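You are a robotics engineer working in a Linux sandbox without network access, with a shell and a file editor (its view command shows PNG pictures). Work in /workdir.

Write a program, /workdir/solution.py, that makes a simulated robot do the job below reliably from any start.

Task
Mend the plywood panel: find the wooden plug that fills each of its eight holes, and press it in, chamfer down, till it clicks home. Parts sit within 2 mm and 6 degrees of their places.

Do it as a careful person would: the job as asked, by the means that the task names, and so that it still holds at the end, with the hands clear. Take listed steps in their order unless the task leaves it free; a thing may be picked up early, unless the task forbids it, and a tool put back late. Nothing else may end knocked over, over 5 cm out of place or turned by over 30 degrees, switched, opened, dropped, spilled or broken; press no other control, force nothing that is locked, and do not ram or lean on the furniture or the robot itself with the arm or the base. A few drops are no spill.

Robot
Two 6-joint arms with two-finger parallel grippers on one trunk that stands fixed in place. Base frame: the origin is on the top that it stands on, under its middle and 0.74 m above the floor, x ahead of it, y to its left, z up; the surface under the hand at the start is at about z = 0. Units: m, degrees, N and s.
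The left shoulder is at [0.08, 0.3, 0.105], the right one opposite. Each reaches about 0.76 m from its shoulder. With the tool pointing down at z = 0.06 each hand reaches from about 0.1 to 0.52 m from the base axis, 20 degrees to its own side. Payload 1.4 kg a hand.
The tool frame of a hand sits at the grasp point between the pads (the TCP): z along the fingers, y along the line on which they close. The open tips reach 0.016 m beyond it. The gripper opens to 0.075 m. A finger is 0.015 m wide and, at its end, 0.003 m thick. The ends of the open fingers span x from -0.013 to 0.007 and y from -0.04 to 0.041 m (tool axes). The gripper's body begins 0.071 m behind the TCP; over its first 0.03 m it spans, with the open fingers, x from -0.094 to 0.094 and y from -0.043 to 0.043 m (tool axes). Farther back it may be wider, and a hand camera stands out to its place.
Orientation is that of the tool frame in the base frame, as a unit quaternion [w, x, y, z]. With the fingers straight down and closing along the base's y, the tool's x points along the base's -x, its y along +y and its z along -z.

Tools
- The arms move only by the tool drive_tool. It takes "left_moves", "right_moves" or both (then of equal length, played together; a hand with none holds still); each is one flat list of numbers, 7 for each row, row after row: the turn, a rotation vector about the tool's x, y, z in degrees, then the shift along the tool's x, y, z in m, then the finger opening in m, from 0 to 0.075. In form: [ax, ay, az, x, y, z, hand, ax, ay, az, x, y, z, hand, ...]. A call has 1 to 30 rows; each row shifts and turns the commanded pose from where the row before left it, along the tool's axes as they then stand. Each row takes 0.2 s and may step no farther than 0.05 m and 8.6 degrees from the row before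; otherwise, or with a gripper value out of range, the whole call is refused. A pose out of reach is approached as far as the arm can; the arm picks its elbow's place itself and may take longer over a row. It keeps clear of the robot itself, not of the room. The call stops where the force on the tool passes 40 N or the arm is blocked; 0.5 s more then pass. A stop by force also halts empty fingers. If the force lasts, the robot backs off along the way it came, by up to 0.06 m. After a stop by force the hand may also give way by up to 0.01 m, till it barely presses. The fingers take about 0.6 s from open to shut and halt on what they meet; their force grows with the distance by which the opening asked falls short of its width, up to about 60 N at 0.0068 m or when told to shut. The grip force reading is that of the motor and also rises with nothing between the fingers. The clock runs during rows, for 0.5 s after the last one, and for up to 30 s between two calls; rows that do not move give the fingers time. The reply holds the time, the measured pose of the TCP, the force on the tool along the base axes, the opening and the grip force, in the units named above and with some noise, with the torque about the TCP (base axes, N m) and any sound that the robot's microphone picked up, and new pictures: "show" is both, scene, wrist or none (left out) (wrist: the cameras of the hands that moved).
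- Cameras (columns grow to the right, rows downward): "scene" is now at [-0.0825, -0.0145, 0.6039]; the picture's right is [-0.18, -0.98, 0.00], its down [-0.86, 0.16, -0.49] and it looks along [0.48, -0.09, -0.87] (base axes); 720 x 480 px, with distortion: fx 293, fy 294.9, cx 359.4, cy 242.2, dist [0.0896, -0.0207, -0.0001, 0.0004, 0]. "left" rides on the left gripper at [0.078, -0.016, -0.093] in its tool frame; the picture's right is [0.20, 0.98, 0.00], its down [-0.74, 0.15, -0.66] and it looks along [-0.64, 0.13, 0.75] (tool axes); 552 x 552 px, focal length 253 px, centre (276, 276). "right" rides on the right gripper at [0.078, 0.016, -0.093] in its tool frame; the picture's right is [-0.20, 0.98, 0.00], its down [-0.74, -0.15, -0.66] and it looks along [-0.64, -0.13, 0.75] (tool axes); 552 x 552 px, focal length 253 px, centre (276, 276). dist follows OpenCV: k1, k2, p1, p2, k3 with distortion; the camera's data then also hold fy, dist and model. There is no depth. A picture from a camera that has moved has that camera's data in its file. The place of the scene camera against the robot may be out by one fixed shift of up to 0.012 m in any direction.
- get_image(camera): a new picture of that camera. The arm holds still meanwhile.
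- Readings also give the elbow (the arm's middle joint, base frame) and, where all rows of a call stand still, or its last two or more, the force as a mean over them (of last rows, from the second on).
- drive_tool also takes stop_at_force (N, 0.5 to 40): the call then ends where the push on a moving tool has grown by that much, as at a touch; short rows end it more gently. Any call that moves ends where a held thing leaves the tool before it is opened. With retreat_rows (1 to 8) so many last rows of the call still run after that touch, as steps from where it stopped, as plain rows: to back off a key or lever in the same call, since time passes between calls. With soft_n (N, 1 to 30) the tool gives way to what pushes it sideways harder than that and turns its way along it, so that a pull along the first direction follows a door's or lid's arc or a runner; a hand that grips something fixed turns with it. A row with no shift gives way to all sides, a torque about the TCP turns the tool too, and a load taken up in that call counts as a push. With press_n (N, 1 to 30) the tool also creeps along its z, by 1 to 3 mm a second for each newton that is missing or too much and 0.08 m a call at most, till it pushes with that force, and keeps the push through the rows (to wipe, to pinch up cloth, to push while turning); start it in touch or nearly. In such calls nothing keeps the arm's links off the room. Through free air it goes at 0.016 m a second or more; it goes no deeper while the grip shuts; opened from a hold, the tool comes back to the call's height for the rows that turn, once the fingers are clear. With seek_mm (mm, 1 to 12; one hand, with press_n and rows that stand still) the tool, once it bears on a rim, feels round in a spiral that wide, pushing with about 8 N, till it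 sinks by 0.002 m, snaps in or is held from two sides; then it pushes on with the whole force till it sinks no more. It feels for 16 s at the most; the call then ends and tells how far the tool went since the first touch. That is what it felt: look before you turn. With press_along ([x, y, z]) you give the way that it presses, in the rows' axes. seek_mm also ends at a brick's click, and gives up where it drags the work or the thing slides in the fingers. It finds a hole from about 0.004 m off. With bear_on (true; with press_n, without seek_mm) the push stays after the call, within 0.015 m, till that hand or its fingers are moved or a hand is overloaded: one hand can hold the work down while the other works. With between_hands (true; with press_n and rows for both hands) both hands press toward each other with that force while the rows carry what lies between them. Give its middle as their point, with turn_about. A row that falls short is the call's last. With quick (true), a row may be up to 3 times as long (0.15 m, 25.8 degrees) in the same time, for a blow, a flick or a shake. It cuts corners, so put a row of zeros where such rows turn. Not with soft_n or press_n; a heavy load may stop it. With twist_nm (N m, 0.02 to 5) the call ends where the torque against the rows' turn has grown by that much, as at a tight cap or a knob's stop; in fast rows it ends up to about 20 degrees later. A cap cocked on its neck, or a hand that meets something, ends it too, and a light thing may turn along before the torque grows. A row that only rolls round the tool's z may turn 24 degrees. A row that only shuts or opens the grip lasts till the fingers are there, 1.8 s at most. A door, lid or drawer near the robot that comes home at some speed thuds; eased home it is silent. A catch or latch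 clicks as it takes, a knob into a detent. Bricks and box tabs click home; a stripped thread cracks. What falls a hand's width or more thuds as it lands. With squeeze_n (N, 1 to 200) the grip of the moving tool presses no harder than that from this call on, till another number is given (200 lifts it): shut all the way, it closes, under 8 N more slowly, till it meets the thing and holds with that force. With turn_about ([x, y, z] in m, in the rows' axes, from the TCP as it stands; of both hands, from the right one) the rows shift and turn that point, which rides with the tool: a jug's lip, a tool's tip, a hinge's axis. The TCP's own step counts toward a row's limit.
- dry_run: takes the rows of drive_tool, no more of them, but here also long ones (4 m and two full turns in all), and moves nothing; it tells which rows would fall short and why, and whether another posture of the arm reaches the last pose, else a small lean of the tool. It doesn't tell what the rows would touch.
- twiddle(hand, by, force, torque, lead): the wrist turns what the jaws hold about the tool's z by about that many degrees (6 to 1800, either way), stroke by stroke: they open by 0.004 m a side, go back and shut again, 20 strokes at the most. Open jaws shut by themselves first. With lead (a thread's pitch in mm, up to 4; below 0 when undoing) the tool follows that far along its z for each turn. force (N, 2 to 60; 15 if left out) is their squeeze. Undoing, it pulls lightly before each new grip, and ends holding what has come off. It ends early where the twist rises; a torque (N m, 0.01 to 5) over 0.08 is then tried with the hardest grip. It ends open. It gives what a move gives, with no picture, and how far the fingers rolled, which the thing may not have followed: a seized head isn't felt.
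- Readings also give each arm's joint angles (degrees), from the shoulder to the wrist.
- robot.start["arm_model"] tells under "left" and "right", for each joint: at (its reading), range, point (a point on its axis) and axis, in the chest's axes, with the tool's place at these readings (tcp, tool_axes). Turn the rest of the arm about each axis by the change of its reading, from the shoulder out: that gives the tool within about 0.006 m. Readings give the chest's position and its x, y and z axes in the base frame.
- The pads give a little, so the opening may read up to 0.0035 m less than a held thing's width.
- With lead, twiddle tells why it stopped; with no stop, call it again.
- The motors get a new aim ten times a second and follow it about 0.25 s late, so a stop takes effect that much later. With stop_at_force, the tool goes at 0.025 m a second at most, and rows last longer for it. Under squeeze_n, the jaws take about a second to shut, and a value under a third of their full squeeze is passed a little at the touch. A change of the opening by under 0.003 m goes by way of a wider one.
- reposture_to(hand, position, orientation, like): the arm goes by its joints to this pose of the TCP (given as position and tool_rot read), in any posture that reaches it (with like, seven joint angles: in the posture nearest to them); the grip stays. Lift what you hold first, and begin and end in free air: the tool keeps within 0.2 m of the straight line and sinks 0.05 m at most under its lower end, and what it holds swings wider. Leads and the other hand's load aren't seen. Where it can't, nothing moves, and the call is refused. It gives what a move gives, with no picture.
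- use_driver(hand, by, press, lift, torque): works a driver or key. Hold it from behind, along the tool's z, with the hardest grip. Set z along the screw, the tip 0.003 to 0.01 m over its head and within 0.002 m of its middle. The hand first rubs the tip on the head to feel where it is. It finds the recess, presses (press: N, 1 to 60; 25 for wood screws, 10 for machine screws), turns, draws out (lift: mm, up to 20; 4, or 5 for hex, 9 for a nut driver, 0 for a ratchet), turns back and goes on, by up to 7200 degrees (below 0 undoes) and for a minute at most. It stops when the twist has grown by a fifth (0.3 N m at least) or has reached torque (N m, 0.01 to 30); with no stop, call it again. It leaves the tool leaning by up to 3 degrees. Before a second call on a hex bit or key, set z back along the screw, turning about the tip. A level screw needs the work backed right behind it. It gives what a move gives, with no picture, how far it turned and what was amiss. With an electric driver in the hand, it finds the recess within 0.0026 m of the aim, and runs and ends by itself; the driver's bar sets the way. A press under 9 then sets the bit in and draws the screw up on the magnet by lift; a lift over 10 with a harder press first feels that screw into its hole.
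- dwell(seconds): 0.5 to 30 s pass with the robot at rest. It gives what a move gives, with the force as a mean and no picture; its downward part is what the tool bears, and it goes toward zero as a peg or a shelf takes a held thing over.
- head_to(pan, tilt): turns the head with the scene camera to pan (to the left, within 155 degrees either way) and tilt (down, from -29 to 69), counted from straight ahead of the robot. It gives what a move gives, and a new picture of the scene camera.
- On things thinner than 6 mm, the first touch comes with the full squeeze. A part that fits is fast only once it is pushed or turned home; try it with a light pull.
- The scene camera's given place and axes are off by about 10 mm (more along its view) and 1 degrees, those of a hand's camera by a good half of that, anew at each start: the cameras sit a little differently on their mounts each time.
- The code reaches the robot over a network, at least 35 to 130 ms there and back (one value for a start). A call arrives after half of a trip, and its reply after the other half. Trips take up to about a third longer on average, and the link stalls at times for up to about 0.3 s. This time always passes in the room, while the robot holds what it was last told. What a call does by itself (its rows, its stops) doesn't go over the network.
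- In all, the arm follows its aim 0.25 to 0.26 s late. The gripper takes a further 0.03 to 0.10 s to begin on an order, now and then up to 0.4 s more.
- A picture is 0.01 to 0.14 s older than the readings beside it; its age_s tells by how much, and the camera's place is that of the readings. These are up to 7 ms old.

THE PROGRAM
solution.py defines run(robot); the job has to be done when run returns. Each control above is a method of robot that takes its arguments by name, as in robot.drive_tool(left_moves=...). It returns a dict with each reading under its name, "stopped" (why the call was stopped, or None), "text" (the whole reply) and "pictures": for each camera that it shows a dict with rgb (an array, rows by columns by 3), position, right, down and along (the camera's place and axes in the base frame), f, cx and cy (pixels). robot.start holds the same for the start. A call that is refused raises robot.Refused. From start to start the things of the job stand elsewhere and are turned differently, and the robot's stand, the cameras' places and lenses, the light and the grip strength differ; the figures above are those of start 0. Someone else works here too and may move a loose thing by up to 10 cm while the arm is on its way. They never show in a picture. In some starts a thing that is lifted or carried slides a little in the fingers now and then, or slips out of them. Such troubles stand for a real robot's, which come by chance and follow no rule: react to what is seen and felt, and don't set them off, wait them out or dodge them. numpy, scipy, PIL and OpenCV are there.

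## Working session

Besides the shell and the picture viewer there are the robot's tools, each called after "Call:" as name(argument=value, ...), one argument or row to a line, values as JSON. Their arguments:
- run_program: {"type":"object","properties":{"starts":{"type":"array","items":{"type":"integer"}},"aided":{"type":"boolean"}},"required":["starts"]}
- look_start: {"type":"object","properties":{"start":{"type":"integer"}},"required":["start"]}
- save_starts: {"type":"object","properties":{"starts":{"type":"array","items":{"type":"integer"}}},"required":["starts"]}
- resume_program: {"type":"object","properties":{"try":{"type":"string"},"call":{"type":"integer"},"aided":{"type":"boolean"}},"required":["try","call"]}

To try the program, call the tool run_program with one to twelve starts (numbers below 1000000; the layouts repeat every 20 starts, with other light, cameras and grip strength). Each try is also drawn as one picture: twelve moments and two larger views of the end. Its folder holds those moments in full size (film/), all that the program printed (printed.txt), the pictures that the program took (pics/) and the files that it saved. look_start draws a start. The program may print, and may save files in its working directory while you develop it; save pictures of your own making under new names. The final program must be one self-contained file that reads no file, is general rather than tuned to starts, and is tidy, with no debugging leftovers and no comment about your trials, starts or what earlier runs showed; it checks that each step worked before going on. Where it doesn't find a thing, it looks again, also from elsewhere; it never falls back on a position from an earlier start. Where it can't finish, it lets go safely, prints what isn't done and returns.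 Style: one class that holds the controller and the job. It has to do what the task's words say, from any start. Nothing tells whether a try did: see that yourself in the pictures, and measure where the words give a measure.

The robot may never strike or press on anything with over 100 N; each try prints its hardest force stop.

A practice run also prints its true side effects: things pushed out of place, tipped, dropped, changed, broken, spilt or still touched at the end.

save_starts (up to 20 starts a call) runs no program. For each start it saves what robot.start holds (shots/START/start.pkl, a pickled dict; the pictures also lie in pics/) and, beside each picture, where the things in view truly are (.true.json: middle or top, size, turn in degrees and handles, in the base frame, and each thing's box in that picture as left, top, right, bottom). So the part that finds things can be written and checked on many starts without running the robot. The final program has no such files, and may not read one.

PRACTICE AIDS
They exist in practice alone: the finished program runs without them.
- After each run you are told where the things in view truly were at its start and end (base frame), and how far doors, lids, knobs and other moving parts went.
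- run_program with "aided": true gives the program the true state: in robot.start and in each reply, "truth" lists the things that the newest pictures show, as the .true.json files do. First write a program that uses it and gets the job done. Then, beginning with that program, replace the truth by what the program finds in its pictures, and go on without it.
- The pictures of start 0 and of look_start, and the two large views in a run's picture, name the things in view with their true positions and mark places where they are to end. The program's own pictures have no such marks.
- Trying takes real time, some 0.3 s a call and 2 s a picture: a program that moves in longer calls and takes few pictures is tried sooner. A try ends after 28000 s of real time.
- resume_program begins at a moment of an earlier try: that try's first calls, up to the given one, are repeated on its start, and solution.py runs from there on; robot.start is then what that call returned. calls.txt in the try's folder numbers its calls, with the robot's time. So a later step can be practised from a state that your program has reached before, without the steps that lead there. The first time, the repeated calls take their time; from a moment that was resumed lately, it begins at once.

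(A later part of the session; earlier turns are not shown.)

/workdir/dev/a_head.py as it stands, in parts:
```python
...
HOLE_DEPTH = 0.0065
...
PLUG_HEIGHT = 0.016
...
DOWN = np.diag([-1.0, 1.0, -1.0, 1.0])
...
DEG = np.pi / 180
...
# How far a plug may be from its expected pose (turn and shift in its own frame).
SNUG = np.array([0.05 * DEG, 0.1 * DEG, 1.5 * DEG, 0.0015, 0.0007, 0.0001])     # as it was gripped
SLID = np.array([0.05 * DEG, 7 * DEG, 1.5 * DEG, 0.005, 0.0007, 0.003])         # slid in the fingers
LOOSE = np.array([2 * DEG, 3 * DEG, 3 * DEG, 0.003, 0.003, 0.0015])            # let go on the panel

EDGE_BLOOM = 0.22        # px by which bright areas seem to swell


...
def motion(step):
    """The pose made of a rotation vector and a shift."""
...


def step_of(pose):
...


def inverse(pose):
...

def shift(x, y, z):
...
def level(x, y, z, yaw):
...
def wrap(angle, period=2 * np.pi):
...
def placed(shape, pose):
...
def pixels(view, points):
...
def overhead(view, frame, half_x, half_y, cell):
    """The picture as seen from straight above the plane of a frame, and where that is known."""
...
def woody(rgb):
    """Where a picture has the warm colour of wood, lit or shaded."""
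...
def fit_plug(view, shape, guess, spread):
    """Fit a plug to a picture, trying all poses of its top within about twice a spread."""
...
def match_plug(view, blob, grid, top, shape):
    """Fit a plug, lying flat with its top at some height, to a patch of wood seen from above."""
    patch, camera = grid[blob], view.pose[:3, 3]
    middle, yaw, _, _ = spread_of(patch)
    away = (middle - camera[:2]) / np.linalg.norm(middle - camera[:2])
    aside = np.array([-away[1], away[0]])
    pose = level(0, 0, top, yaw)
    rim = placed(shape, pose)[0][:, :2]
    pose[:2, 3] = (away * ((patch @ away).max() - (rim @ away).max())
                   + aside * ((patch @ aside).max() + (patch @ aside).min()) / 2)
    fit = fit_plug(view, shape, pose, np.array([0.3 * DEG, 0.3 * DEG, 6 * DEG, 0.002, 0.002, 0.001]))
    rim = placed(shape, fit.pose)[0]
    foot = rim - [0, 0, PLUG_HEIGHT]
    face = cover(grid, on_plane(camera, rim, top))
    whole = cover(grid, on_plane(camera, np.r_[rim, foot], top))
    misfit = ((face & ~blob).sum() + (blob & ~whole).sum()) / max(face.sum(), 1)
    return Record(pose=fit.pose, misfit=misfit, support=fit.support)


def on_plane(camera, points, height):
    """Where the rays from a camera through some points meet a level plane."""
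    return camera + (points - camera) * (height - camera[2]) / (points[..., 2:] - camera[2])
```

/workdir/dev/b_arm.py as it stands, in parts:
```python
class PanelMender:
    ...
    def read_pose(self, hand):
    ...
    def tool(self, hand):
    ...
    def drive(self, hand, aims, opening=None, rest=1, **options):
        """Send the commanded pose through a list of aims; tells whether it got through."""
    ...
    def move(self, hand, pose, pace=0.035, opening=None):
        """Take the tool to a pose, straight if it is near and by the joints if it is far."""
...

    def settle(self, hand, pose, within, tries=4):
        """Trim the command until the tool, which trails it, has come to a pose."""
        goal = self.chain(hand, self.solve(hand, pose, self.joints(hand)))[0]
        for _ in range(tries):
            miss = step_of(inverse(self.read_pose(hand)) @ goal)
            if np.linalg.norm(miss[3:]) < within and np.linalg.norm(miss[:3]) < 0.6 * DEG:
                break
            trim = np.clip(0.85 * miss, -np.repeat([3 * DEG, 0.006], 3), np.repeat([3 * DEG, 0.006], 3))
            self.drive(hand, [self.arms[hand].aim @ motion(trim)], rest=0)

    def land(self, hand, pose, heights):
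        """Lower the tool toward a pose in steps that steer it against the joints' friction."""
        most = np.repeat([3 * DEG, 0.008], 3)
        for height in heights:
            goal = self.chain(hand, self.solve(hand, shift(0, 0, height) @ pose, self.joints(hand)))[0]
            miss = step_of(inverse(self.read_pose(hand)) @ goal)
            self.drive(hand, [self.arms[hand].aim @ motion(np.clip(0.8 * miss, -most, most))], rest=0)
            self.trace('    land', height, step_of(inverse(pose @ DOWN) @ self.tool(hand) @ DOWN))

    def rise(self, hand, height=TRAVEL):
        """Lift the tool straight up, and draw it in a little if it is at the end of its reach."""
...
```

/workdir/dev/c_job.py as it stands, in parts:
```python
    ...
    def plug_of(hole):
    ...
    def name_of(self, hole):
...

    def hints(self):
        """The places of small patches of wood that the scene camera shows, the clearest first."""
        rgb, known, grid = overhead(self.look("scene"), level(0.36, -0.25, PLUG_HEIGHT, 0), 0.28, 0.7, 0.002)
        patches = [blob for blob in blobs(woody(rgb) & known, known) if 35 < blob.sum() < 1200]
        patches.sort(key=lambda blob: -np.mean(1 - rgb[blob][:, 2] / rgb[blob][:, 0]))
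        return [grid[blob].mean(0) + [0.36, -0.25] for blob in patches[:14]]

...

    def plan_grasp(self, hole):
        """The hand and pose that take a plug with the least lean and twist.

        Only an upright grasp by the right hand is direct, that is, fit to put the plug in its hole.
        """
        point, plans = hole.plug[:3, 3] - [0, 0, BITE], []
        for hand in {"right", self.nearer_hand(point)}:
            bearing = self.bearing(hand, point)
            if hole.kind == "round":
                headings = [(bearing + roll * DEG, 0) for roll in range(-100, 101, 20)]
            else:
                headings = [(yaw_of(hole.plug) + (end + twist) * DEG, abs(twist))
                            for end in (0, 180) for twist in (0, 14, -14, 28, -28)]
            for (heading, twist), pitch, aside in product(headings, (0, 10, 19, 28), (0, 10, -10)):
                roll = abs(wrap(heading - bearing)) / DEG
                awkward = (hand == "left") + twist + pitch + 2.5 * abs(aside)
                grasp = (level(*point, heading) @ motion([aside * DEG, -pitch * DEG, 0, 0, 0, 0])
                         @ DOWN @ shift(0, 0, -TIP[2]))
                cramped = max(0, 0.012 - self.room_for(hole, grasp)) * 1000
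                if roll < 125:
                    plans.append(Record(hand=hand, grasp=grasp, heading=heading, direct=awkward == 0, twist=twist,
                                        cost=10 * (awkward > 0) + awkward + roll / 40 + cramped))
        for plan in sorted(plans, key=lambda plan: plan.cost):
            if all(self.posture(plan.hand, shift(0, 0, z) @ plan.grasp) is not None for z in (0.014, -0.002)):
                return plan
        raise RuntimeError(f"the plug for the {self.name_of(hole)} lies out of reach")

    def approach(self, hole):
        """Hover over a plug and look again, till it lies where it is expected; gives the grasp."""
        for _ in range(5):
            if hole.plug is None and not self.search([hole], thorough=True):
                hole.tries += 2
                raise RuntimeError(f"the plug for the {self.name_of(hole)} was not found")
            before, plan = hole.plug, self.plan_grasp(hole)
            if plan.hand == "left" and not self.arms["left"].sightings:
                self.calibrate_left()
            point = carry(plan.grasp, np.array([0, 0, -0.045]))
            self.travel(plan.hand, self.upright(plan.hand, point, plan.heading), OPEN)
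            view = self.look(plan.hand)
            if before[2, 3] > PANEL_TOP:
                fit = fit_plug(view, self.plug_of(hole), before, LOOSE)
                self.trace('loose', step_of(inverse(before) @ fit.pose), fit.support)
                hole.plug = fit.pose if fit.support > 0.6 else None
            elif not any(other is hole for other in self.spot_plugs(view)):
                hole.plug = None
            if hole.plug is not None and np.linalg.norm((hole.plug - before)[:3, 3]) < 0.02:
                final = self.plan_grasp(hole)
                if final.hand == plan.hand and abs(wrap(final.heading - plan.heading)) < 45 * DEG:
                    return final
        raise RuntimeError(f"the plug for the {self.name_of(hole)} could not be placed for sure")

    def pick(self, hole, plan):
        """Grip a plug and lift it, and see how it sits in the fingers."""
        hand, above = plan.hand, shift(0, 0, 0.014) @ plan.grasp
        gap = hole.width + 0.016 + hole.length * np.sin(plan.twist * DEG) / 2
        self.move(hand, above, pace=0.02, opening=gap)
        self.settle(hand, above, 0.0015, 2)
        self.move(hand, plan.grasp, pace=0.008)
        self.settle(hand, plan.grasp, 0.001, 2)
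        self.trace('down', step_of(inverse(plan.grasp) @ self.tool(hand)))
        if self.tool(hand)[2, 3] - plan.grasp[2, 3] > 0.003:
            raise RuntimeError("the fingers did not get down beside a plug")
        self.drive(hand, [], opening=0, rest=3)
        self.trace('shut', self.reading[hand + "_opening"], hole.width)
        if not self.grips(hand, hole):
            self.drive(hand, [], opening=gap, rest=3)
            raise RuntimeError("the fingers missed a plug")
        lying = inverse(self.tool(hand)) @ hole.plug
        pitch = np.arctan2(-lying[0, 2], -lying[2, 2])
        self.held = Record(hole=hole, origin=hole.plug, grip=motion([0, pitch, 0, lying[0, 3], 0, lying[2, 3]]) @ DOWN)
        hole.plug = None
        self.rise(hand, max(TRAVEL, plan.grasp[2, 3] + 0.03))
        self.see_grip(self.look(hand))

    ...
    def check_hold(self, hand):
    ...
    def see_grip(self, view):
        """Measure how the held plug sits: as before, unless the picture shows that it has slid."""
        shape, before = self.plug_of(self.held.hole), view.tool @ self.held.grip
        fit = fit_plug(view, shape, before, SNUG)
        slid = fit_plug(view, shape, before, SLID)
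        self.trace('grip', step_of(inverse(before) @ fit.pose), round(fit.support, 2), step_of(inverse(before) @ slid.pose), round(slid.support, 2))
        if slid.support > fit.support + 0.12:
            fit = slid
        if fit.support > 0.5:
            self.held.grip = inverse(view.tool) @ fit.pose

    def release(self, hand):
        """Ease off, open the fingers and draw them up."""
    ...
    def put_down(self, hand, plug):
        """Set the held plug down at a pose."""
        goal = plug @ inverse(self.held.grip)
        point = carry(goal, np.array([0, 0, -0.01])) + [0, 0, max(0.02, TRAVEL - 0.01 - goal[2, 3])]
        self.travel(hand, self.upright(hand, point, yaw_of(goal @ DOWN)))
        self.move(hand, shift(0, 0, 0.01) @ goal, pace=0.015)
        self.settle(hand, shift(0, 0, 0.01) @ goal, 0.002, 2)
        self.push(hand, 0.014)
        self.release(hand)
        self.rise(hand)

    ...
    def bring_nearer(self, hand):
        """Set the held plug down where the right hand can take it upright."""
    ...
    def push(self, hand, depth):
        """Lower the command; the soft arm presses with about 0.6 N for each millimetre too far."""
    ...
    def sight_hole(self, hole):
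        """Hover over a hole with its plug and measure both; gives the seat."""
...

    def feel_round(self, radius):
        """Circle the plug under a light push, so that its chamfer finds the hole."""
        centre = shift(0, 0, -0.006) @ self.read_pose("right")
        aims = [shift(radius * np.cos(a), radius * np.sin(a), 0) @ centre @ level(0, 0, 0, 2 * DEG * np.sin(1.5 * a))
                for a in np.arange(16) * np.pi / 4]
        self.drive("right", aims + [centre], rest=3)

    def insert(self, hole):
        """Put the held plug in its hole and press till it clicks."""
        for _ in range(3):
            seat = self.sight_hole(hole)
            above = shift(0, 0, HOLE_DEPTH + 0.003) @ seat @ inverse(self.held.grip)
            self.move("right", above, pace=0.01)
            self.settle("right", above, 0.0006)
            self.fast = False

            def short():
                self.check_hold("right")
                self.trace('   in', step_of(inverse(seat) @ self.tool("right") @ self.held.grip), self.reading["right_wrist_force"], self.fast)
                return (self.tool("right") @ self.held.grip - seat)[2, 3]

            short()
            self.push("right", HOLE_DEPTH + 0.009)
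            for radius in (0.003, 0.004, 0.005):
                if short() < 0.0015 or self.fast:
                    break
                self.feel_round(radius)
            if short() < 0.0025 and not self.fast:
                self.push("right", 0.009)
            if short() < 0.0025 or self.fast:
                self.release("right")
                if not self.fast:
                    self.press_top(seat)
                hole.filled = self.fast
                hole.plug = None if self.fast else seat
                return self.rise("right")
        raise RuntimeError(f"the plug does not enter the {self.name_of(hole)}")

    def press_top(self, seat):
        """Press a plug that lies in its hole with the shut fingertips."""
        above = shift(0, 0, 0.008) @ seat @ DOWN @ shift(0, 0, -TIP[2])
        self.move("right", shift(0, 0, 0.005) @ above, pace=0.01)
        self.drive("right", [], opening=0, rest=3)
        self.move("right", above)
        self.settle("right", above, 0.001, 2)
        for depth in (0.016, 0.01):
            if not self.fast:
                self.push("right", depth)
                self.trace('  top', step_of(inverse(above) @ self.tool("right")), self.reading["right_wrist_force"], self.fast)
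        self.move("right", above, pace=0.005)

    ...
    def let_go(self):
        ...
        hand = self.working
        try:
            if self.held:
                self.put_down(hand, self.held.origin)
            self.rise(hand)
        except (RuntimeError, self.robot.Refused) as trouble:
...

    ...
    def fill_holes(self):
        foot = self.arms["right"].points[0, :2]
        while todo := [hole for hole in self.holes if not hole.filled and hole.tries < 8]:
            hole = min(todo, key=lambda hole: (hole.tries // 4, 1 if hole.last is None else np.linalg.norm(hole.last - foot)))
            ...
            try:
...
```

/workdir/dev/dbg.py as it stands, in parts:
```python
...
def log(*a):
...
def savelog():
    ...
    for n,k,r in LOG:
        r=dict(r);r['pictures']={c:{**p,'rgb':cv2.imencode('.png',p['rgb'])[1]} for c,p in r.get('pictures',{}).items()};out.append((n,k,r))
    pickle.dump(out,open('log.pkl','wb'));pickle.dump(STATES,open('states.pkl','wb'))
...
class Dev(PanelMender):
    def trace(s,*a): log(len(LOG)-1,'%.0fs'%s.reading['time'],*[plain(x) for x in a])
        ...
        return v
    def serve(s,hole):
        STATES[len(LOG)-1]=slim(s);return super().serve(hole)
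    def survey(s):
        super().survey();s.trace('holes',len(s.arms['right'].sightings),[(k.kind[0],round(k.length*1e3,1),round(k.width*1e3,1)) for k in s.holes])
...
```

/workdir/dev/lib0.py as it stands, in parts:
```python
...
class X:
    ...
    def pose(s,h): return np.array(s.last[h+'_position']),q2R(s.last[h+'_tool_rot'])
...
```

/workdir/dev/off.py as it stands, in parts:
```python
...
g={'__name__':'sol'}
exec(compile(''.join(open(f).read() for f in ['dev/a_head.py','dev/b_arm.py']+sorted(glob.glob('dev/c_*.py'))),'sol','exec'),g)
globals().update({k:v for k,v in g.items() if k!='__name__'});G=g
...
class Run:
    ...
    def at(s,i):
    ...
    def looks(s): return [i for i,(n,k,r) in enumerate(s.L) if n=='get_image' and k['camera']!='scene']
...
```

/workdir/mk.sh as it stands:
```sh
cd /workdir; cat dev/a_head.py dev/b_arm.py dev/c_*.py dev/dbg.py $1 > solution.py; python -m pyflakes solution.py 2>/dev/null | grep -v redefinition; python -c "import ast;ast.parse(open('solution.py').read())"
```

View /workdir/z.png

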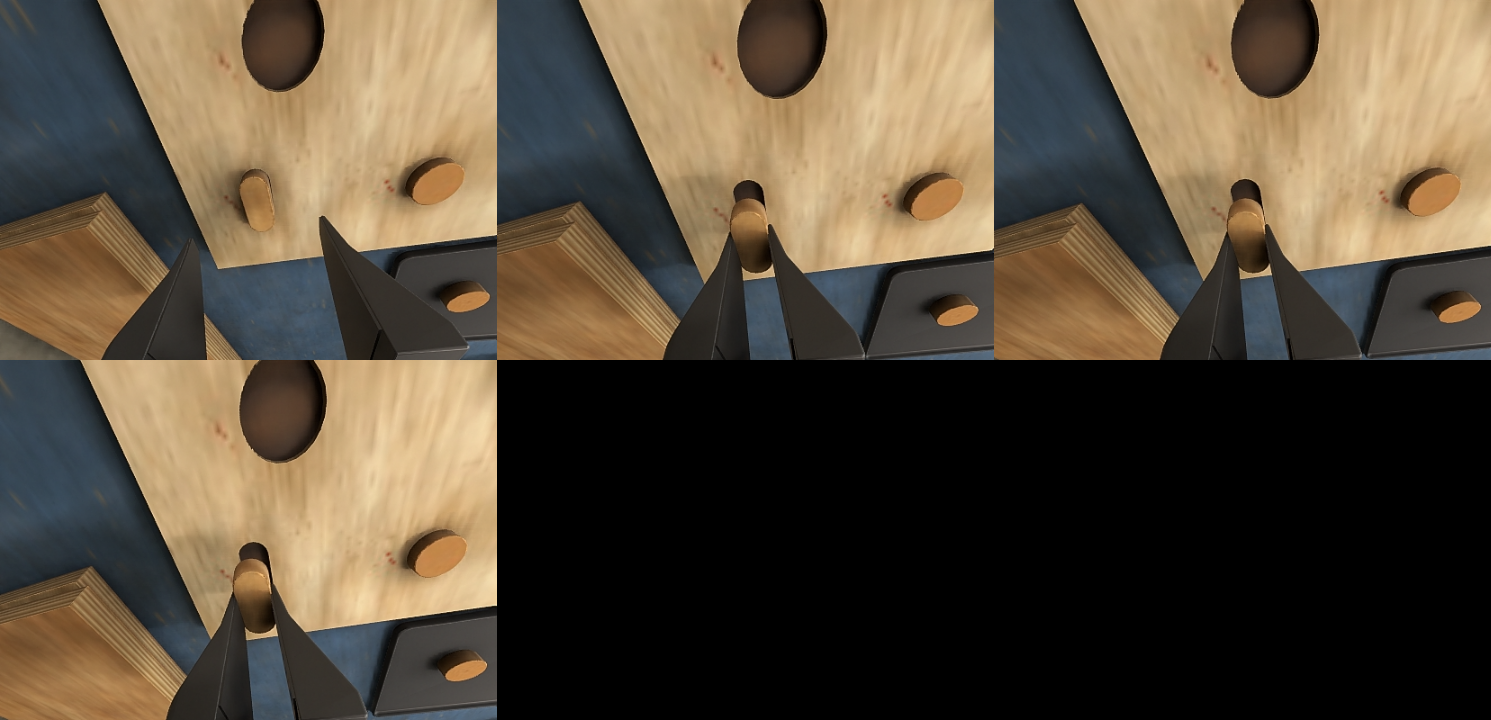

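```bash
cd /workdir; python - <<'E'
s=open('dev/a_head.py').read()
s=s.replace('''def on_plane(camera, points, height):''','''def find_plug(view, shape, centre, top):
    """Search round a place for a plug by its edges alone, lying anyhow at about some height."""
    cell, half = 0.001, 0.15
    rgb, known, grid = overhead(view, level(*centre, top, 0), half, half, cell)
    red, blue = (np.log(cv2.GaussianBlur(rgb[..., k], None, 1.2) + 20) for k in (0, 2))
    slopes = np.array([np.gradient(red)[::-1], np.gradient(2 * (red - blue))[::-1]])
    known = cv2.erode(known.astype(np.uint8), np.ones((3, 3), np.uint8))
    edges = [np.hypot(*(slopes[:, 0] * np.cos(a) + slopes[:, 1] * np.sin(a))) for a in np.arange(12) * 15 * DEG]
    edges = [np.where(known, edge / (edge + 0.03), 0.25) for edge in edges]
    yaws = np.arange(0, 1 if shape.kind == "round" else 180, 7.5) * DEG
    merits = np.zeros((len(yaws), *known.shape), np.float32)
    for merit, yaw in zip(merits, yaws):
        for point, normal in zip(*placed(shape, level(0, 0, 0, yaw))):
            edge = edges[round(np.arctan2(normal[1], normal[0]) / (15 * DEG)) % 12]
            merit += np.roll(edge, -np.round(point[1::-1] / cell).astype(int), (0, 1))
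    merits *= woody(cv2.blur(rgb, (7, 7))) * known * (np.abs(grid).max(2) < half - shape.length / 2)
    fits = []
    for _ in range(4):
        turn, row, column = np.unravel_index(merits.argmax(), merits.shape)
        merits[:, np.linalg.norm(grid - grid[row, column], axis=2) < 0.008] = 0
        for drop, spread in product((0, 0.007), (LOOSE, TUMBLED)):
            point = on_plane(view.pose[:3, 3], np.r_[centre + grid[row, column], top], top - drop)
            fits.append(fit_plug(view, shape, level(*point, yaws[turn]), spread))
    return max(fits, key=lambda fit: fit.support * min(fit.seen, 60))


def on_plane(camera, points, height):''')
s=s.replace('''
EDGE_BLOOM''','''TUMBLED = np.array([9 * DEG, 9 * DEG, 6 * DEG, 0.003, 0.003, 0.003])           # dropped

EDGE_BLOOM''',1)
open('dev/a_head.py','w').write(s)
s=open('dev/c_job.py').read()
s=s.replace('''    def hints(self):''','''    def hide_holes(self, view):
        """Mask the rims of the holes, and the plugs that are home, in a picture."""
        for hole in self.holes:
            rim = placed(hole, self.panel @ hole.pose)[0]
            shown = np.r_[rim, rim + [0, 0, PLUG_HEIGHT - HOLE_DEPTH]] if hole.filled else rim
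            corners = cv2.convexHull(np.round(pixels(view, shown)).astype(np.int32))
            cv2.polylines(view.clear, [corners], True, 0, 3)
            if hole.filled:
                cv2.fillConvexPoly(view.clear, corners, 0)

    def hints(self):''')
open('dev/c_job.py','w').write(s)
E
cat > dev/t12.py <<'E'
exec(open('dev/off.py').read())
import time
R=Run('013')
ims=[]
for i in [627]+[j for j in R.looks() if j>700][::3][:40]:
    m,v=R.at(i)
    if m.held or v.hand!='right': continue
    c=v.pose[:2,3]+0.06*v.pose[:2,2]
    if abs(c[1]+0.28)>0.25: continue
    for k in m.holes:
        was=k.filled
        k.filled=False
        m2,v=R.at(i);m.hide_holes(v);k.filled=was
        t=time.time();f=find_plug(v,m.plug_of(k),c,0.040);seat=m.panel@k.pose
        d=(f.pose-seat)[:3,3]
        print(i,m.name_of(k)[:26],was,'uv',pixels(v,seat[None,:3,3])[0].round(),'sup',round(f.support,2),f.seen,(d*1e3).round(),'tilt',round(np.degrees(np.arccos(f.pose[2,2]))),'%.1fs'%(time.time()-t))
    ims.append(1)
    if len(ims)>=4: break
E
python dev/t12.py
```

```text
627 round hole of 21 by 21 mm True uv [  900. -1444.] sup 0.67 101 [244. 150.  10.] tilt 17 2.6s
627 round hole of 40 by 40 mm False uv [313.  46.] sup 0.67 100 [158.  75.  15.] tilt 20 2.7s
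627 round hole of 26 by 26 mm True uv [ -5568. -65256.] sup 0.61 99 [182. 281.  13.] tilt 12 2.5s
627 boat hole of 83 by 28 mm False uv [   45. -1080.] sup 0.59 107 [123. 189.  25.] tilt 28 3.2s
627 oval hole of 47 by 21 mm False uv [287. 220.] sup 0.72 103 [124. -33.  20.] tilt 20 3.2s
627 boat hole of 59 by 19 mm True uv [ 642. -108.] sup 0.73 117 [266.  87.  11.] tilt 2 3.6s
627 round hole of 31 by 31 mm True uv [477. 199.] sup 0.89 76 [ 2. -2. 12.] tilt 3 2.2s
627 oval hole of 62 by 31 mm True uv [ 17955. -70094.] sup 0.59 101 [264. 284.  15.] tilt 22 3.3s
1070 round hole of 21 by 21 mm True uv [-33. 234.] sup 0.69 101 [227. 166.  20.] tilt 10 2.6s
1070 round hole of 40 by 40 mm False uv [158. 222.] sup 0.53 64 [33. 77. 10.] tilt 14 2.4s
1070 round hole of 26 by 26 mm True uv [ 15. 332.] sup 0.63 76 [ 62. 303.  18.] tilt 18 2.5s
1070 boat hole of 83 by 28 mm True uv [ 96. 305.] sup 0.42 112 [ 55. 211.   5.] tilt 29 3.6s
1070 oval hole of 47 by 21 mm False uv [263. 184.] sup 1.0 57 [-0. -2. 12.] tilt 12 2.9s
1070 boat hole of 59 by 19 mm True uv [-43.  99.] sup 0.72 92 [146.  84.  10.] tilt 25 3.5s
1070 round hole of 31 by 31 mm True uv [117. -29.] sup 0.58 72 [117. -26.  11.] tilt 26 2.5s
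1070 oval hole of 62 by 31 mm True uv [-139.  292.] sup 0.48 97 [192. 286.   3.] tilt 17 2.9s
1091 round hole of 21 by 21 mm True uv [ -591. -1110.] sup 0.44 101 [-67. 340.  18.] tilt 1 2.2s
1091 round hole of 40 by 40 mm False uv [13. 57.] sup 0.22 92 [-132.  145.   12.] tilt 24 2.3s
1091 round hole of 26 by 26 mm True uv [-60536. -62483.] sup 0.47 101 [-126.  447.   10.] tilt 21 2.1s
1091 boat hole of 83 by 28 mm True uv [-573. -435.] sup 0.31 58 [-145.  255.   17.] tilt 2 2.7s
1091 oval hole of 47 by 21 mm False uv [116. 195.] sup 0.33 72 [-170.   58.    9.] tilt 9 3.0s
1091 boat hole of 59 by 19 mm True uv [ 115. -187.] sup 0.26 91 [-24. 149.  18.] tilt 3 3.2s
1091 round hole of 31 by 31 mm True uv [242. 135.] sup 0.76 59 [-2. -3. 16.] tilt 7 2.3s
1091 oval hole of 62 by 31 mm True uv [-39895. -70152.] sup 0.3 81 [ -8. 350.  16.] tilt 0 2.9s
1097 round hole of 21 by 21 mm True uv [144.  99.] sup 0.95 55 [-0. -1.  8.] tilt 2 2.5s
1097 round hole of 40 by 40 mm False uv [231. 254.] sup 0.39 61 [-12.  -9.  11.] tilt 13 2.6s
1097 round hole of 26 by 26 mm True uv [-87.  66.] sup 0.45 85 [  7. 210.  16.] tilt 3 1.9s
1097 boat hole of 83 by 28 mm True uv [ 86. 196.] sup 0.18 50 [-161.  117.   16.] tilt 19 2.2s
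1097 oval hole of 47 by 21 mm False uv [278. 300.] sup 0.49 73 [-56. -91.  21.] tilt 22 2.8s
1097 boat hole of 59 by 19 mm True uv [297. 160.] sup 0.97 93 [ 4.  1. -3.] tilt 23 2.8s
1097 round hole of 31 by 31 mm True uv [366. 250.] sup 0.44 63 [  63. -105.   17.] tilt 2 2.0s
1097 oval hole of 62 by 31 mm True uv [-199. -254.] sup 0.19 53 [-26. 208.   6.] tilt 14 2.2s
```

```bash
cd /workdir; ls shots | tr '\n' ' '; ls shots/0 shots/0/pics; python - <<'E'
import json,glob,cv2,numpy as np
for s in range(20):
    f=glob.glob(f'shots/{s}/pics/*scene.png')[0];im=cv2.imread(f)[...,::-1].astype(float)
    T=json.load(open(f.replace('.png','.true.json')))
    T=T if isinstance(T,list) else T.get('things',T)
    if s==0: print(T[0])
    out=[]
    for t in T:
        b=[int(x) for x in t['box']];c=im[b[1]:b[3]+1,b[0]:b[2]+1]
        if 'panel' in t['name']:
            p=c.reshape(-1,3);p=p[p[:,0]>p[:,2]+15];pan=np.median(p,0)
        elif t['name'].endswith('plug') and 'large' in t['name']:
            out.append(im[(b[1]+b[3])//2,(b[0]+b[2])//2])
    print(s,pan,round(np.log(pan[0]/pan[2]),2),[round(float(np.log(o[0]/o[2])),2) for o in out],out[:1])
E
```

```text
0 1 10 11 12 13 14 15 16 17 18 19 2 3 4 5 6 7 8 9 shots/0:
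pics
start.pkl

shots/0/pics:
000_left.json
000_left.png
000_left.true.json
000_right.json
000_right.png
000_right.true.json
000_scene.json
000_scene.png
000_scene.true.json
{'name': 'plywood panel', 'centre': [0.353, -0.269, 0.012], 'size': [0.44, 0.24, 0.024], 'yaw': -91.0, 'tilt': 0, 'foot_top_z': [0.0, 0.024], 'box': [340, 133, 511, 240]}
0 [157. 134.  98.] 0.47 [0.76, 1.01, 0.77] [array([188., 143.,  88.])]
1 [222. 192. 145.] 0.43 [0.55, 0.96, 0.63] [array([252., 215., 146.])]
2 [218. 188. 146.] 0.4 [0.61, 0.94, 0.6] [array([246., 200., 133.])]Traceback (most recent call last):
  File "<stdin>", line 9, in <module>
KeyError: 'box'
```

```bash
cd /workdir; python - <<'E'
import json,glob,cv2,numpy as np
ims=[]
for s in range(20):
    f=glob.glob(f'shots/{s}/pics/*scene.png')[0];im=cv2.imread(f)[...,::-1].astype(float)
    T=json.load(open(f.replace('.png','.true.json')))
    out=[];row=[]
    for t in sorted(T,key=lambda t:t['name']):
        if 'box' not in t: continue
        b=[int(x) for x in t['box']];c=im[b[1]:b[3]+1,b[0]:b[2]+1]
        if 'panel' in t['name']:
            p=c.reshape(-1,3);p=p[p[:,0]>p[:,2]+15];pan=np.median(p,0)
        elif t['name'].endswith('plug'):
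            o=im[(b[1]+b[3])//2,(b[0]+b[2])//2];out.append((t['name'].split()[0][0]+t['name'].split()[1][0],round(float(np.log(o[0]/o[2])-0),2)))
    print(s,pan,round(np.log(pan[0]/pan[2]),2),' '.join(f'{a}{b}' for a,b in out))
E
```

```text
Traceback (most recent call last):
  File "<stdin>", line 7, in <module>
  File "<stdin>", line 7, in <lambda>
TypeError: string indices must be integers, not 'str'
```

```bash
cd /workdir; python - <<'E'
import json,glob,cv2,numpy as np
ims=[]
for s in range(20):
    f=glob.glob(f'shots/{s}/pics/*scene.png')[0];im=cv2.imread(f)[...,::-1].astype(float)
    T=json.load(open(f.replace('.png','.true.json')))['things']
    out=[];row=[]
    for t in sorted(T,key=lambda t:t['name']):
        if 'box' not in t: continue
        b=[int(x) for x in t['box']];c=im[b[1]:b[3]+1,b[0]:b[2]+1]
        if 'panel' in t['name']:
            p=c.reshape(-1,3);p=p[p[:,0]>p[:,2]+15];pan=np.median(p,0)
        elif t['name'].endswith('plug'):
            o=im[(b[1]+b[3])//2,(b[0]+b[2])//2];out.append((t['name'].split()[0][0]+t['name'].split()[1][0],round(float(np.log(o[0]/o[2])-0),2)))
    print(s,pan,round(np.log(pan[0]/pan[2]),2),' '.join(f'{a}{b}' for a,b in out))
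E
```

```text
0 [157. 134.  98.] 0.47 lb0.77 lo0.76 lr1.01 sb0.77 so0.84 sr0.99 tr0.85
1 [222. 192. 145.] 0.43 lb0.63 lo0.55 lr0.96 mr0.87 sb0.67 so0.86 sr0.96 tr0.93
2 [218. 188. 146.] 0.4 lb0.6 lo0.61 lr0.94 mr0.74 sb0.71 so0.7 sr0.95 tr0.87
3 [214. 184. 143.] 0.4 lb0.69 lo0.64 lr0.94 sb0.7 so0.83 sr0.91 tr0.89
4 [199. 169. 127.] 0.45 lb0.72 lo0.68 lr0.93 sb0.72 so0.77 sr0.93 tr0.9
5 [207. 175. 129.] 0.47 lb0.78 lo0.78 lr1.03 mr0.76 sb0.76 so0.74 sr1.03 tr0.9
6 [214. 176. 130.] 0.5 lb0.78 lo0.75 lr1.0 mr1.0 sb0.78 so0.96 sr1.04 tr1.04
7 [223. 189. 140.] 0.47 lb0.73 lo0.68 lr1.0 mr0.92 sb0.76 so0.91 sr1.0 tr1.0
8 [224. 197. 153.] 0.38 lb0.64 lo0.58 lr0.9 mr0.79 sb0.66 so0.71 sr0.88 tr0.87
9 [181. 154. 107.] 0.53 lb0.84 lo0.83 lr1.12 mr0.94 sb0.85 so0.92 sr1.06 tr1.05
10 [218. 181. 128.] 0.53 lb0.81 lo0.81 lr1.08 mr0.62 sb0.73 so0.86 sr1.04 tr0.96
11 [215. 192. 143.] 0.41 lb0.69 lo0.62 lr0.94 mr0.87 sb0.62 so0.66 sr0.95 tr0.89
12 [222. 193. 148.] 0.41 lb0.71 lo0.68 lr0.94 mr0.81 sb0.7 so0.73 sr0.92 tr0.92
13 [225. 198. 143.] 0.45 lb0.74 lo0.53 lr1.0 mr0.93 sb0.67 so0.76 sr0.98 tr0.94
14 [240. 212. 173.] 0.33 lb0.45 lo0.45 lr0.85 mr0.75 sb0.55 so0.61 sr0.82 tr0.83
15 [207. 183. 150.] 0.32 lb0.58 lo0.57 lr0.84 sb0.61 so0.68 sr0.82 tr0.81
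16 [219. 194. 148.] 0.39 lb0.61 lo0.61 lr0.94 mr0.91 sb0.71 so0.68 sr0.93 tr0.94
17 [182. 155. 116.] 0.45 lb0.84 lo0.76 lr1.0 mr0.94 sb0.72 so0.72 sr1.0 tr0.98
18 [187. 160. 119.] 0.45 lb0.83 lo0.77 lr1.01 mr0.93 sb0.71 so0.77 sr0.98 tr0.94
19 [176. 147. 109.] 0.48 lb0.76 lo0.76 lr0.98 mr0.96 sb0.76 so0.83 sr0.97 tr0.91
```

```bash
cd /workdir; python - <<'E'
s=open('dev/c_job.py').read()
a=s.index('    def feel_round(');b=s.index('    def press_top(')
s=s[:a]+'''    def insert(self, hole):
        """Put the held plug in its hole and press till it clicks."""
        for aside in (0, 0, 0.001, -0.001):
            seat = self.sight_hole(hole)
            rim = seat @ shift(aside, 0, HOLE_DEPTH) @ inverse(self.held.grip)
            self.move("right", shift(0, 0, 0.012) @ rim, pace=0.01)
            self.fast = False
            self.land("right", rim, (0.009, 0.006, 0.0035, 0.0015, 0, -0.002))
            self.trace('  landed', step_of(inverse(seat) @ self.tool("right") @ self.held.grip), self.reading["right_wrist_force"])
            if self.drive("right", [], rest=2, press_n=20, seek_mm=5):
                self.ease_off("right")
            self.check_hold("right")
            short = (self.tool("right") @ self.held.grip - seat)[2, 3]
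            self.trace('  seek', step_of(inverse(seat) @ self.tool("right") @ self.held.grip), self.reading["right_wrist_force"], self.fast)
            if self.fast or short < 0.002:
                self.release("right")
                if not self.fast:
                    self.press_top(seat)
                hole.filled = self.fast
                hole.plug = None if self.fast else seat
                return self.rise("right")
        raise RuntimeError(f"the plug does not enter the {self.name_of(hole)}")

    def ease_off(self, hand):
        """Raise a command that lies deep below the tool, till the tool hardly presses."""
        for _ in range(12):
            if self.reading[hand + "_wrist_force"][2] < 3:
                break
            self.drive(hand, [shift(0, 0, 0.005) @ self.arms[hand].aim], rest=2)
        self.arms[hand].aim = self.read_pose(hand)

'''+s[b:]
s=s.replace('''        self.move(hand, above, pace=0.02, opening=gap)
        self.settle(hand, above, 0.0015, 2)
        self.move(hand, plan.grasp, pace=0.008)
        self.settle(hand, plan.grasp, 0.001, 2)
''','''        self.move(hand, above, pace=0.02, opening=gap)
        self.land(hand, plan.grasp, (0.009, 0.004, 0, 0))
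''')
s=s.replace('''        self.move(hand, shift(0, 0, 0.01) @ goal, pace=0.015)
        self.settle(hand, shift(0, 0, 0.01) @ goal, 0.002, 2)
        self.push(hand, 0.014)
''','''        self.move(hand, shift(0, 0, 0.012) @ goal, pace=0.015)
        self.land(hand, goal, (0.007, 0.002))
        self.push(hand, 0.007)
''')
s=s.replace('''        self.move("right", above)
        self.settle("right", above, 0.001, 2)
''','''        self.land("right", above, (0.002, 0, -0.002))
''')
s=s.replace('''        self.held = Record(hole=hole, origin=hole.plug, grip=motion([0, pitch, 0, lying[0, 3], 0, lying[2, 3]]) @ DOWN)
''','''        grip = motion([0, pitch, 0, lying[0, 3], 0, lying[2, 3]]) @ DOWN
        self.held = Record(hole=hole, origin=hole.plug, grip=grip, expected=grip)
''')
s=s.replace("view.tool @ self.held.grip\n        fit = fit_plug(view, shape, before, SNUG)","view.tool @ self.held.expected\n        fit = fit_plug(view, shape, before, SNUG)")
s=s.replace('''            fit = slid
''','''            fit, self.held.expected = slid, inverse(view.tool) @ slid.pose
''')
s=s.replace("    def plan_grasp(self, hole):","    def plan_grasp(self, hole, former=None):")
s=s.replace("cost=10 * (awkward > 0) + awkward + roll / 40 + cramped))","cost=10 * (awkward > 0) + awkward + roll / 40 + cramped + change))")
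s=s.replace("                if roll < 125:","                change = 0 if former is None else abs(wrap(heading - former.heading)) * 3\n                if roll < 125:")
s=s.replace("final = self.plan_grasp(hole)","final = self.plan_grasp(hole, plan)")
s=s.replace("        for _ in range(5):\n            if hole.plug is None and","        plan = None\n        for _ in range(5):\n            if hole.plug is None and")
s=s.replace("before, plan = hole.plug, self.plan_grasp(hole)","before, plan = hole.plug, self.plan_grasp(hole, plan)")
s=s.replace('''                final = self.plan_grasp(hole, plan)
                if final.hand == plan.hand and abs(wrap(final.heading - plan.heading)) < 45 * DEG:
                    return final
''','''                former, plan = plan, self.plan_grasp(hole, plan)
                if plan.hand == former.hand and abs(wrap(plan.heading - former.heading)) < 45 * DEG:
                    return plan
''')
s=s.replace('''            if self.held:
                self.put_down(hand, self.held.origin)
''','''            if self.held:
                self.bring_nearer(hand)
''')
s=s.replace("hole.tries < 8]","hole.tries < 5]")
open('dev/c_job.py','w').write(s)
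s=open('dev/b_arm.py').read()
a=s.index('    def settle(');b=s.index('    def land(')
s=s[:a]+s[b:]
s=s.replace("            self.trace('    land', height, step_of(inverse(pose @ DOWN) @ self.tool(hand) @ DOWN))\n","")
open('dev/b_arm.py','w').write(s)
s=open('dev/a_head.py').read()
s=s.replace("0.0015, 0.0007, 0.0001])","0.0015, 0.0007, 0.0005])")
s=s.replace("6 * DEG, 0.002, 0.002, 0.001]))","6 * DEG, 0.002, 0.002, 0.0004]))")
open('dev/a_head.py','w').write(s)
s=open('dev/dbg.py').read()
s=s.replace("cv2.imencode('.png',p['rgb'])[1]","cv2.imencode('.jpg',p['rgb'],[cv2.IMWRITE_JPEG_QUALITY,97,cv2.IMWRITE_JPEG_SAMPLING_FACTOR,cv2.IMWRITE_JPEG_SAMPLING_FACTOR_444])[1]")
s=s.replace("    def serve(s,hole):\n","    def serve(s,hole):\n        savelog() if False else None\n") if False else s
open('dev/dbg.py','w').write(s)
E
grep -n settle dev/[abc]_*.py; sh mk.sh
```

```text
(no output)
```

Call:
run_program(
  starts=[22,24,25],
  aided=true,
)

```text
start 22: the program ran to its end; ended at 546 s after 353 calls; force stops 0; side effects: none; picture: runs/019_start22/film.png
truly, at the start (base frame, m): plywood panel middle [0.33, -0.271, 0.012], turned -95.0 degrees; medium round plug middle [0.31, -0.62, 0.012], turned -107.0 degrees; small boat plug middle [0.311, 0.076, 0.012], turned -101.0 degrees; tiny round plug middle [0.304, 0.166, 0.012], turned -87.0 degrees; large oval plug middle [0.23, 0.143, 0.012], turned -79.0 degrees; small oval plug middle [0.286, -0.714, 0.012], turned -142.0 degrees; large round plug middle [0.377, 0.161, 0.012], turned -87.0 degrees; large boat plug middle [0.225, -0.651, 0.012], turned -95.0 degrees; small round plug middle [0.24, 0.048, 0.012], turned -87.0 degrees; plug tray middle [0.307, 0.106, 0.006],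 turned -87.0 degrees; sound board middle [0.666, 0.054, 0.036], turned -90.0 degrees; sound board middle [0.67, 0.051, 0.012], turned -89.0 degrees; plug tray middle [0.294, -0.673, 0.006], turned -107.0 degrees
truly, at the end (base frame, m): plywood panel middle [0.33, -0.272, 0.012], turned -95.0 degrees; medium round plug middle [0.29, -0.11, 0.025], turned -30.0 degrees; small boat plug middle [0.263, -0.214, 0.025], turned 85.0 degrees; tiny round plug middle [0.289, -0.309, 0.025], turned -128.0 degrees; large oval plug middle [0.253, -0.424, 0.025], turned 85.0 degrees; small oval plug middle [0.408, -0.127, 0.026], turned -94.0 degrees; large round plug middle [0.374, -0.208, 0.025], turned -99.0 degrees; large boat plug middle [0.387, -0.332, 0.025], turned -95.0 degrees; small round plug middle [0.351, -0.423, 0.025], turned 176.0 degrees; plug tray middle [0.294, -0.673, 0.006], turned -107.0 degrees; plug tray middle [0.307, 0.106, 0.006], turned -87.0 degrees; sealed glue tub middle [0.66, 0.7, 0.062], turned -105.0 degrees

start 24: the program ran to its end; ended at 1248 s after 675 calls; force stops 0; side effects: none; picture: runs/019_start24/film.png
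truly, at the start (base frame, m): plywood panel middle [0.354, -0.268, 0.012], turned -92.0 degrees; medium round plug middle [0.4, -0.583, 0.012], turned -96.0 degrees; small boat plug middle [0.243, 0.075, 0.012], turned -104.0 degrees; tiny round plug middle [0.241, 0.165, 0.012], turned -90.0 degrees; large oval plug middle [0.166, 0.145, 0.012], turned -82.0 degrees; small oval plug middle [0.394, -0.68, 0.012], turned -131.0 degrees; large round plug middle [0.313, 0.157, 0.012], turned -90.0 degrees; large boat plug middle [0.322, -0.63, 0.012], turned -84.0 degrees; small round plug middle [0.171, 0.05, 0.012], turned -90.0 degrees; plug tray middle [0.241, 0.105, 0.006], turned -90.0 degrees; plug tray middle [0.394, -0.638, 0.006], turned -96.0 degrees; sound board middle [0.666, 0.054, 0.036], turned -90.0 degrees; sound board middle [0.67, 0.051, 0.012], turned -89.0 degrees
truly, at the end (base frame, m): plywood panel middle [0.355, -0.268, 0.012], turned -92.0 degrees; medium round plug middle [0.307, -0.109, 0.025], turned 81.0 degrees; small boat plug middle [0.285, -0.214, 0.025], turned -91.0 degrees; tiny round plug middle [0.316, -0.308, 0.025], turned 99.0 degrees; large oval plug middle [0.286, -0.424, 0.025], turned -92.0 degrees; small oval plug middle [0.425, -0.12, 0.026], turned 88.0 degrees; large round plug middle [0.396, -0.202, 0.026], turned -96.0 degrees; large boat plug middle [0.416, -0.326, 0.025], turned -92.0 degrees; small round plug middle [0.384, -0.418, 0.025], turned 145.0 degrees; plug tray middle [0.394, -0.638, 0.006], turned -96.0 degrees; plug tray middle [0.241, 0.105, 0.006], turned -90.0 degrees; sealed glue tub middle [0.66, 0.7, 0.062], turned -105.0 degrees
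Trying again: the plug for the round hole of 25 by 25 mm could not be placed for sure
Trying again: the plug does not enter the round hole of 30 by 30 mm
Trying again: the plug for the round hole of 25 by 25 mm could not be placed for sure
Trying again: the plug does not enter the round hole of 20 by 20 mm
Trying again: the plug does not enter the round hole of 20 by 20 mm

start 25: the program ran to its end; ended at 1982 s after 1154 calls; force stops 4, the hardest at 40 N; side effects: none; picture: runs/019_start25/film.png
truly, at the start (base frame, m): plywood panel middle [0.285, -0.272, 0.012], turned -93.0 degrees; small boat plug middle [0.395, 0.05, 0.012], turned -103.0 degrees; tiny round plug middle [0.391, 0.14, 0.012], turned -89.0 degrees; large oval plug middle [0.317, 0.118, 0.012], turned -81.0 degrees; small oval plug middle [0.36, -0.686, 0.012], turned -137.0 degrees; large round plug middle [0.463, 0.133, 0.012], turned -89.0 degrees; large boat plug middle [0.294, -0.629, 0.012], turned -90.0 degrees; small round plug middle [0.324, 0.023, 0.012], turned -89.0 degrees; plug tray middle [0.392, 0.08, 0.006], turned -89.0 degrees; plug tray middle [0.364, -0.644, 0.006], turned -102.0 degrees; sound board middle [0.666, 0.054, 0.036], turned -90.0 degrees; sound board middle [0.67, 0.051, 0.012], turned -89.0 degrees
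truly, at the end (base frame, m): plywood panel middle [0.286, -0.272, 0.012], turned -93.0 degrees; medium round plug middle [0.243, -0.111, 0.025], turned 179.0 degrees; small boat plug middle [0.218, -0.216, 0.025], turned -93.0 degrees; tiny round plug middle [0.245, -0.311, 0.025], turned -126.0 degrees; large oval plug middle [0.213, -0.426, 0.026], turned -92.0 degrees; small oval plug middle [0.36, -0.126, 0.025], turned 87.0 degrees; large round plug middle [0.463, 0.133, 0.012], turned -89.0 degrees; large boat plug middle [0.345, -0.331, 0.026], turned -93.0 degrees; small round plug middle [0.31, -0.422, 0.025], turned 89.0 degrees; plug tray middle [0.364, -0.644, 0.006], turned -102.0 degrees; plug tray middle [0.392, 0.08, 0.006], turned -89.0 degrees; sealed glue tub middle [0.66, 0.7, 0.062], turned -105.0 degrees
Trying again: the plug does not enter the round hole of 30 by 30 mm
Trying again: the plug does not enter the round hole of 30 by 30 mm
Trying again: the plug does not enter the round hole of 30 by 30 mm
Trying again: the plug for the round hole of 25 by 25 mm could not be placed for sure
Trying again: the plug for the round hole of 25 by 25 mm could not be placed for sure
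Trying again: the plug does not enter the oval hole of 46 by 20 mm
Trying again: the plug does not enter the round hole of 25 by 25 mm
Trying again: the plug does not enter the round hole of 25 by 25 mm
Trying again: the plug for the round hole of 40 by 40 mm was not found
Trying again: the plug for the round hole of 40 by 40 mm was not found
```

```bash
cd /workdir; for s in 22 24; do echo "#### $s"; grep -E "holes|=====|seek|landed|TROUBLE| top|>>" runs/019_start$s/dbg.txt | grep -v "it sank" | sed -E 's/\[ */[/g; s/  +/ /g' | cut -c1-130 | awk '/landed/{l=$0; next} /seek/{split(l,a,"["); print $0, " | landed", a[2]; next} {print}'; done | head -90
```

```text
#### 22
20 43s holes 10 [['r', 20.5, 20.5], ['r', 40.4, 40.4], ['r', 25.5, 25.5], ['b', 82.7, 28.4], ['o', 46.5, 20.7], ['b', 58.6, 18.5],
47 101s ===== boat hole of 83 by 28 mm 1
67 128s seek [0.1 0.4 0.3 0.7 -0.8 -1. ] [-0.2, -0.1, 0.6] True  | landed 0. -0.1 -0. 1.2 0.7 5.5] 
71 133s ===== round hole of 26 by 26 mm 1
91 161s seek [0.2 -0.3 -0. -0.6 0.2 0.1] [0.7, 0.0, 0.0] True  | landed -0. -0.1 -0. -0.2 -0.3 6.7] 
95 166s ===== round hole of 31 by 31 mm 1
115 196s seek [0.1 1.1 0.1 -0.9 -0.4 1. ] [0.1, 1.2, -0.3] True  | landed -0.2 -0.2 -0.1 -0.3 -0.4 5.8] 
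119 201s ===== boat hole of 59 by 18 mm 1
141 232s ===== boat hole of 59 by 18 mm 2
164 278s seek [-1.6 -2.6 0. -2.4 1.7 0.2] [0.7, 1.9, 1.1] False  | landed 0. -0.2 -0.2 -0.3 -0.1 5.5] 
173 >> snap 
173 288s top [0.5 -0.4 -0.3 -0.3 -0.8 7.6] [1.2, 1.9, 9.3] True
175 291s ===== oval hole of 46 by 21 mm 1
199 339s seek [1.5 -0.5 0.1 -1.2 -1.3 0.2] [-5.2, 0.5, 1.5] False  | landed 0. 0.3 0.1 0.1 0.4 5.8] 
208 >> snap 
208 350s top [0.3 0.2 -0.2 0.3 0.3 7.5] [4.7, 2.5, 6.5] True
210 352s ===== oval hole of 62 by 31 mm 1
232 382s ===== oval hole of 62 by 31 mm 2
253 414s seek [0.4 -0. 0.2 -0.3 -0.4 -0.4] [0.0, 0.7, 1.2] True  | landed -0. 0.1 -0.1 0. -0.2 6.5] 
257 419s ===== round hole of 21 by 21 mm 1
279 448s ===== round hole of 21 by 21 mm 2
300 476s seek [0.1 -0. -0.1 -0.8 0.7 0.3] [-0.5, 1.0, -0.4] True  | landed -0. -0. -0.1 0.3 -0. 6. ] 
304 481s ===== round hole of 40 by 40 mm 1
326 510s ===== round hole of 40 by 40 mm 2
347 538s seek [0. -0.8 -0.1 -0.5 0.9 -0.4] [0.5, 0.1, 1.0] True  | landed 0.1 -0.3 -0.3 -0.5 -0.1 7.4] 
#### 24
20 42s holes 10 [['r', 40.1, 40.1], ['r', 25.1, 25.1], ['b', 82.3, 28.2], ['o', 46.0, 20.4], ['b', 58.1, 18.1], ['r', 30.2, 30.2],
50 102s ===== round hole of 25 by 25 mm 1
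69 158s TROUBLE the plug for the round hole of 25 by 25 mm could not be placed for sure
69 158s ===== boat hole of 58 by 18 mm 1
89 182s seek [-0.1 0. -0.1 -0.8 1.3 -0.3] [-1.2, 0.2, 0.5] True  | landed 0. -0.1 -0.1 -0.4 0.1 4.8] 
93 187s ===== boat hole of 82 by 28 mm 1
113 213s seek [1. 0.6 0.3 -0.1 -0. -0.3] [0.2, -0.6, -0.3] True  | landed 0.3 -0.2 -0. 0.7 0.7 6.3] 
117 218s ===== round hole of 30 by 30 mm 1
149 275s seek [-0.1 -0.6 -0.1 -2.7 -0.6 2.8] [-1.0, -1.8, 1.5] False  | landed 0.1 -0.3 0. 0.8 0.4 7.6] 
164 306s seek [-2. 0.1 -0. -2.1 2.6 3.9] [-2.5, -4.1, 0.1] False  | landed 0.2 -0.3 0. 0.6 0.8 8.1] 
178 335s seek [2.2 -1.3 0.3 -2.6 -1.5 3.3] [-3.6, -1.0, 0.2] False  | landed 0.1 -0. 0. 0.8 -0.3 7.6] 
191 363s seek [-1.9 1.8 0.1 -0.9 2.7 3.7] [-4.7, -5.4, 2.9] False  | landed -0.1 0.2 0.1 -1.4 -0.1 6.7] 
191 363s TROUBLE the plug does not enter the round hole of 30 by 30 mm
203 380s ===== round hole of 30 by 30 mm 2
223 418s seek [1.6 -0.4 -0. -2. -0.6 0.9] [1.3, 1.5, 1.7] True  | landed -0. -0.1 0.1 0.1 0.4 7.1] 
227 423s ===== oval hole of 62 by 30 mm 1
249 455s ===== round hole of 25 by 25 mm 2
276 542s TROUBLE the plug for the round hole of 25 by 25 mm could not be placed for sure
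276 542s ===== round hole of 25 by 25 mm 3
321 659s seek [-0.4 -1.8 -0. -2.1 2. 1.2] [-3.9, -0.3, 1.2] False  | landed 0.2 0.1 0. -0.3 -0.5 3.2] 
323 >> snap 
325 664s ===== oval hole of 62 by 30 mm 2
345 693s seek [0. 0.1 0.1 -0.5 0.3 0.1] [0.7, -0.9, 0.5] True  | landed -0. 0. 0.1 -0.6 0.6 5.9] 
349 698s ===== round hole of 20 by 20 mm 1
371 728s ===== round hole of 20 by 20 mm 2
395 775s seek [1.8 0.7 -0. -1.2 -1.8 2.6] [-1.1, 2.4, 1.2] False  | landed 0. -0.1 -0.2 0.3 -0.4 6.9] 
408 803s seek [-0.4 -2. 0. -2.8 1. 2. ] [-0.3, -1.0, 1.7] False  | landed 0.1 0.3 -0.1 -1.3 0.1 4.7] 
423 835s seek [0.2 -0.6 -0.2 -2.2 0.1 2.9] [-1.8, 0.5, 0.6] False  | landed -0.1 -0.1 0.1 1.4 0.2 7.5] 
437 864s seek [2.2 1.4 0.3 -0.9 -1.4 3.1] [-4.1, 2.5, -0.7] False  | landed -0. -0.2 0.5 -0.5 -0.1 7.5] 
437 864s TROUBLE the plug does not enter the round hole of 20 by 20 mm
449 882s ===== round hole of 20 by 20 mm 3
471 923s seek [-0.5 -2.2 0.2 -2.7 2.1 2.4] [-0.4, -0.7, 1.2] False  | landed 0.2 0.1 0.3 -0.3 0.3 7.1] 
484 951s seek [0.1 -2.2 0.2 -3.7 1. 2.9] [1.0, 0.0, 2.1] False  | landed -0. -0.1 -0.2 0. -0.7 7.6] 
498 980s seek [2.7 -0.3 -0.4 -1.4 -2.1 2.8] [1.7, 1.7, 2.1] False  | landed -0. -0.1 -0. 1.1 -0.2 6.9] 
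511 1008s seek [-0.8 -2.6 0.1 -3.1 1.3 2.6] [-0.6, -0.8, 1.9] False  | landed 0. -0.2 0.2 -0.2 0.2 7. ] 
511 1008s TROUBLE the plug does not enter the round hole of 20 by 20 mm
523 1026s ===== round hole of 20 by 20 mm 4
543 1059s seek [1.5 -0.6 -0.2 -2.2 -0.1 2.1] [0.0, -0.3, 1.0] False  | landed 0.2 -0.2 -0.1 0.3 0.3 7.1] 
554 1081s seek [0.7 -1.2 0.1 -2.1 -0.3 1.8] [0.8, 0.5, 0.9] False  | landed -0.1 0. 0.1 0.6 -0.3 7.1] 
563 >> snap 
563 1092s top [0.2 -0.5 0.1 0.5 0.5 8. ] [2.8, 0.2, 8.8] True
565 1094s ===== oval hole of 46 by 20 mm 1
586 1123s ===== oval hole of 46 by 20 mm 2
611 1165s seek [-0.9 0.1 -0.4 12.4 -0.4 6.4] [-4.8, -3.3, 0.3] False  | landed -0.5 -0.2 -0. 0.8 -0.9 6.7] 
622 1178s seek [-0.8 -0.2 0. -0.4 1.1 0.4] [1.0, 1.3, 1.1] True  | landed 0. -0.2 0. -0. 1.1 6.7] 
626 1182s ===== round hole of 40 by 40 mm 1
648 1212s ===== round hole of 40 by 40 mm 2
669 1240s seek [0.1 -0.5 -0. -1.6 1. 1.9] [2.0, 0.5, 1.0] True  | landed 0.1 0. -0.2 -1.6 0. 7.1] 
```

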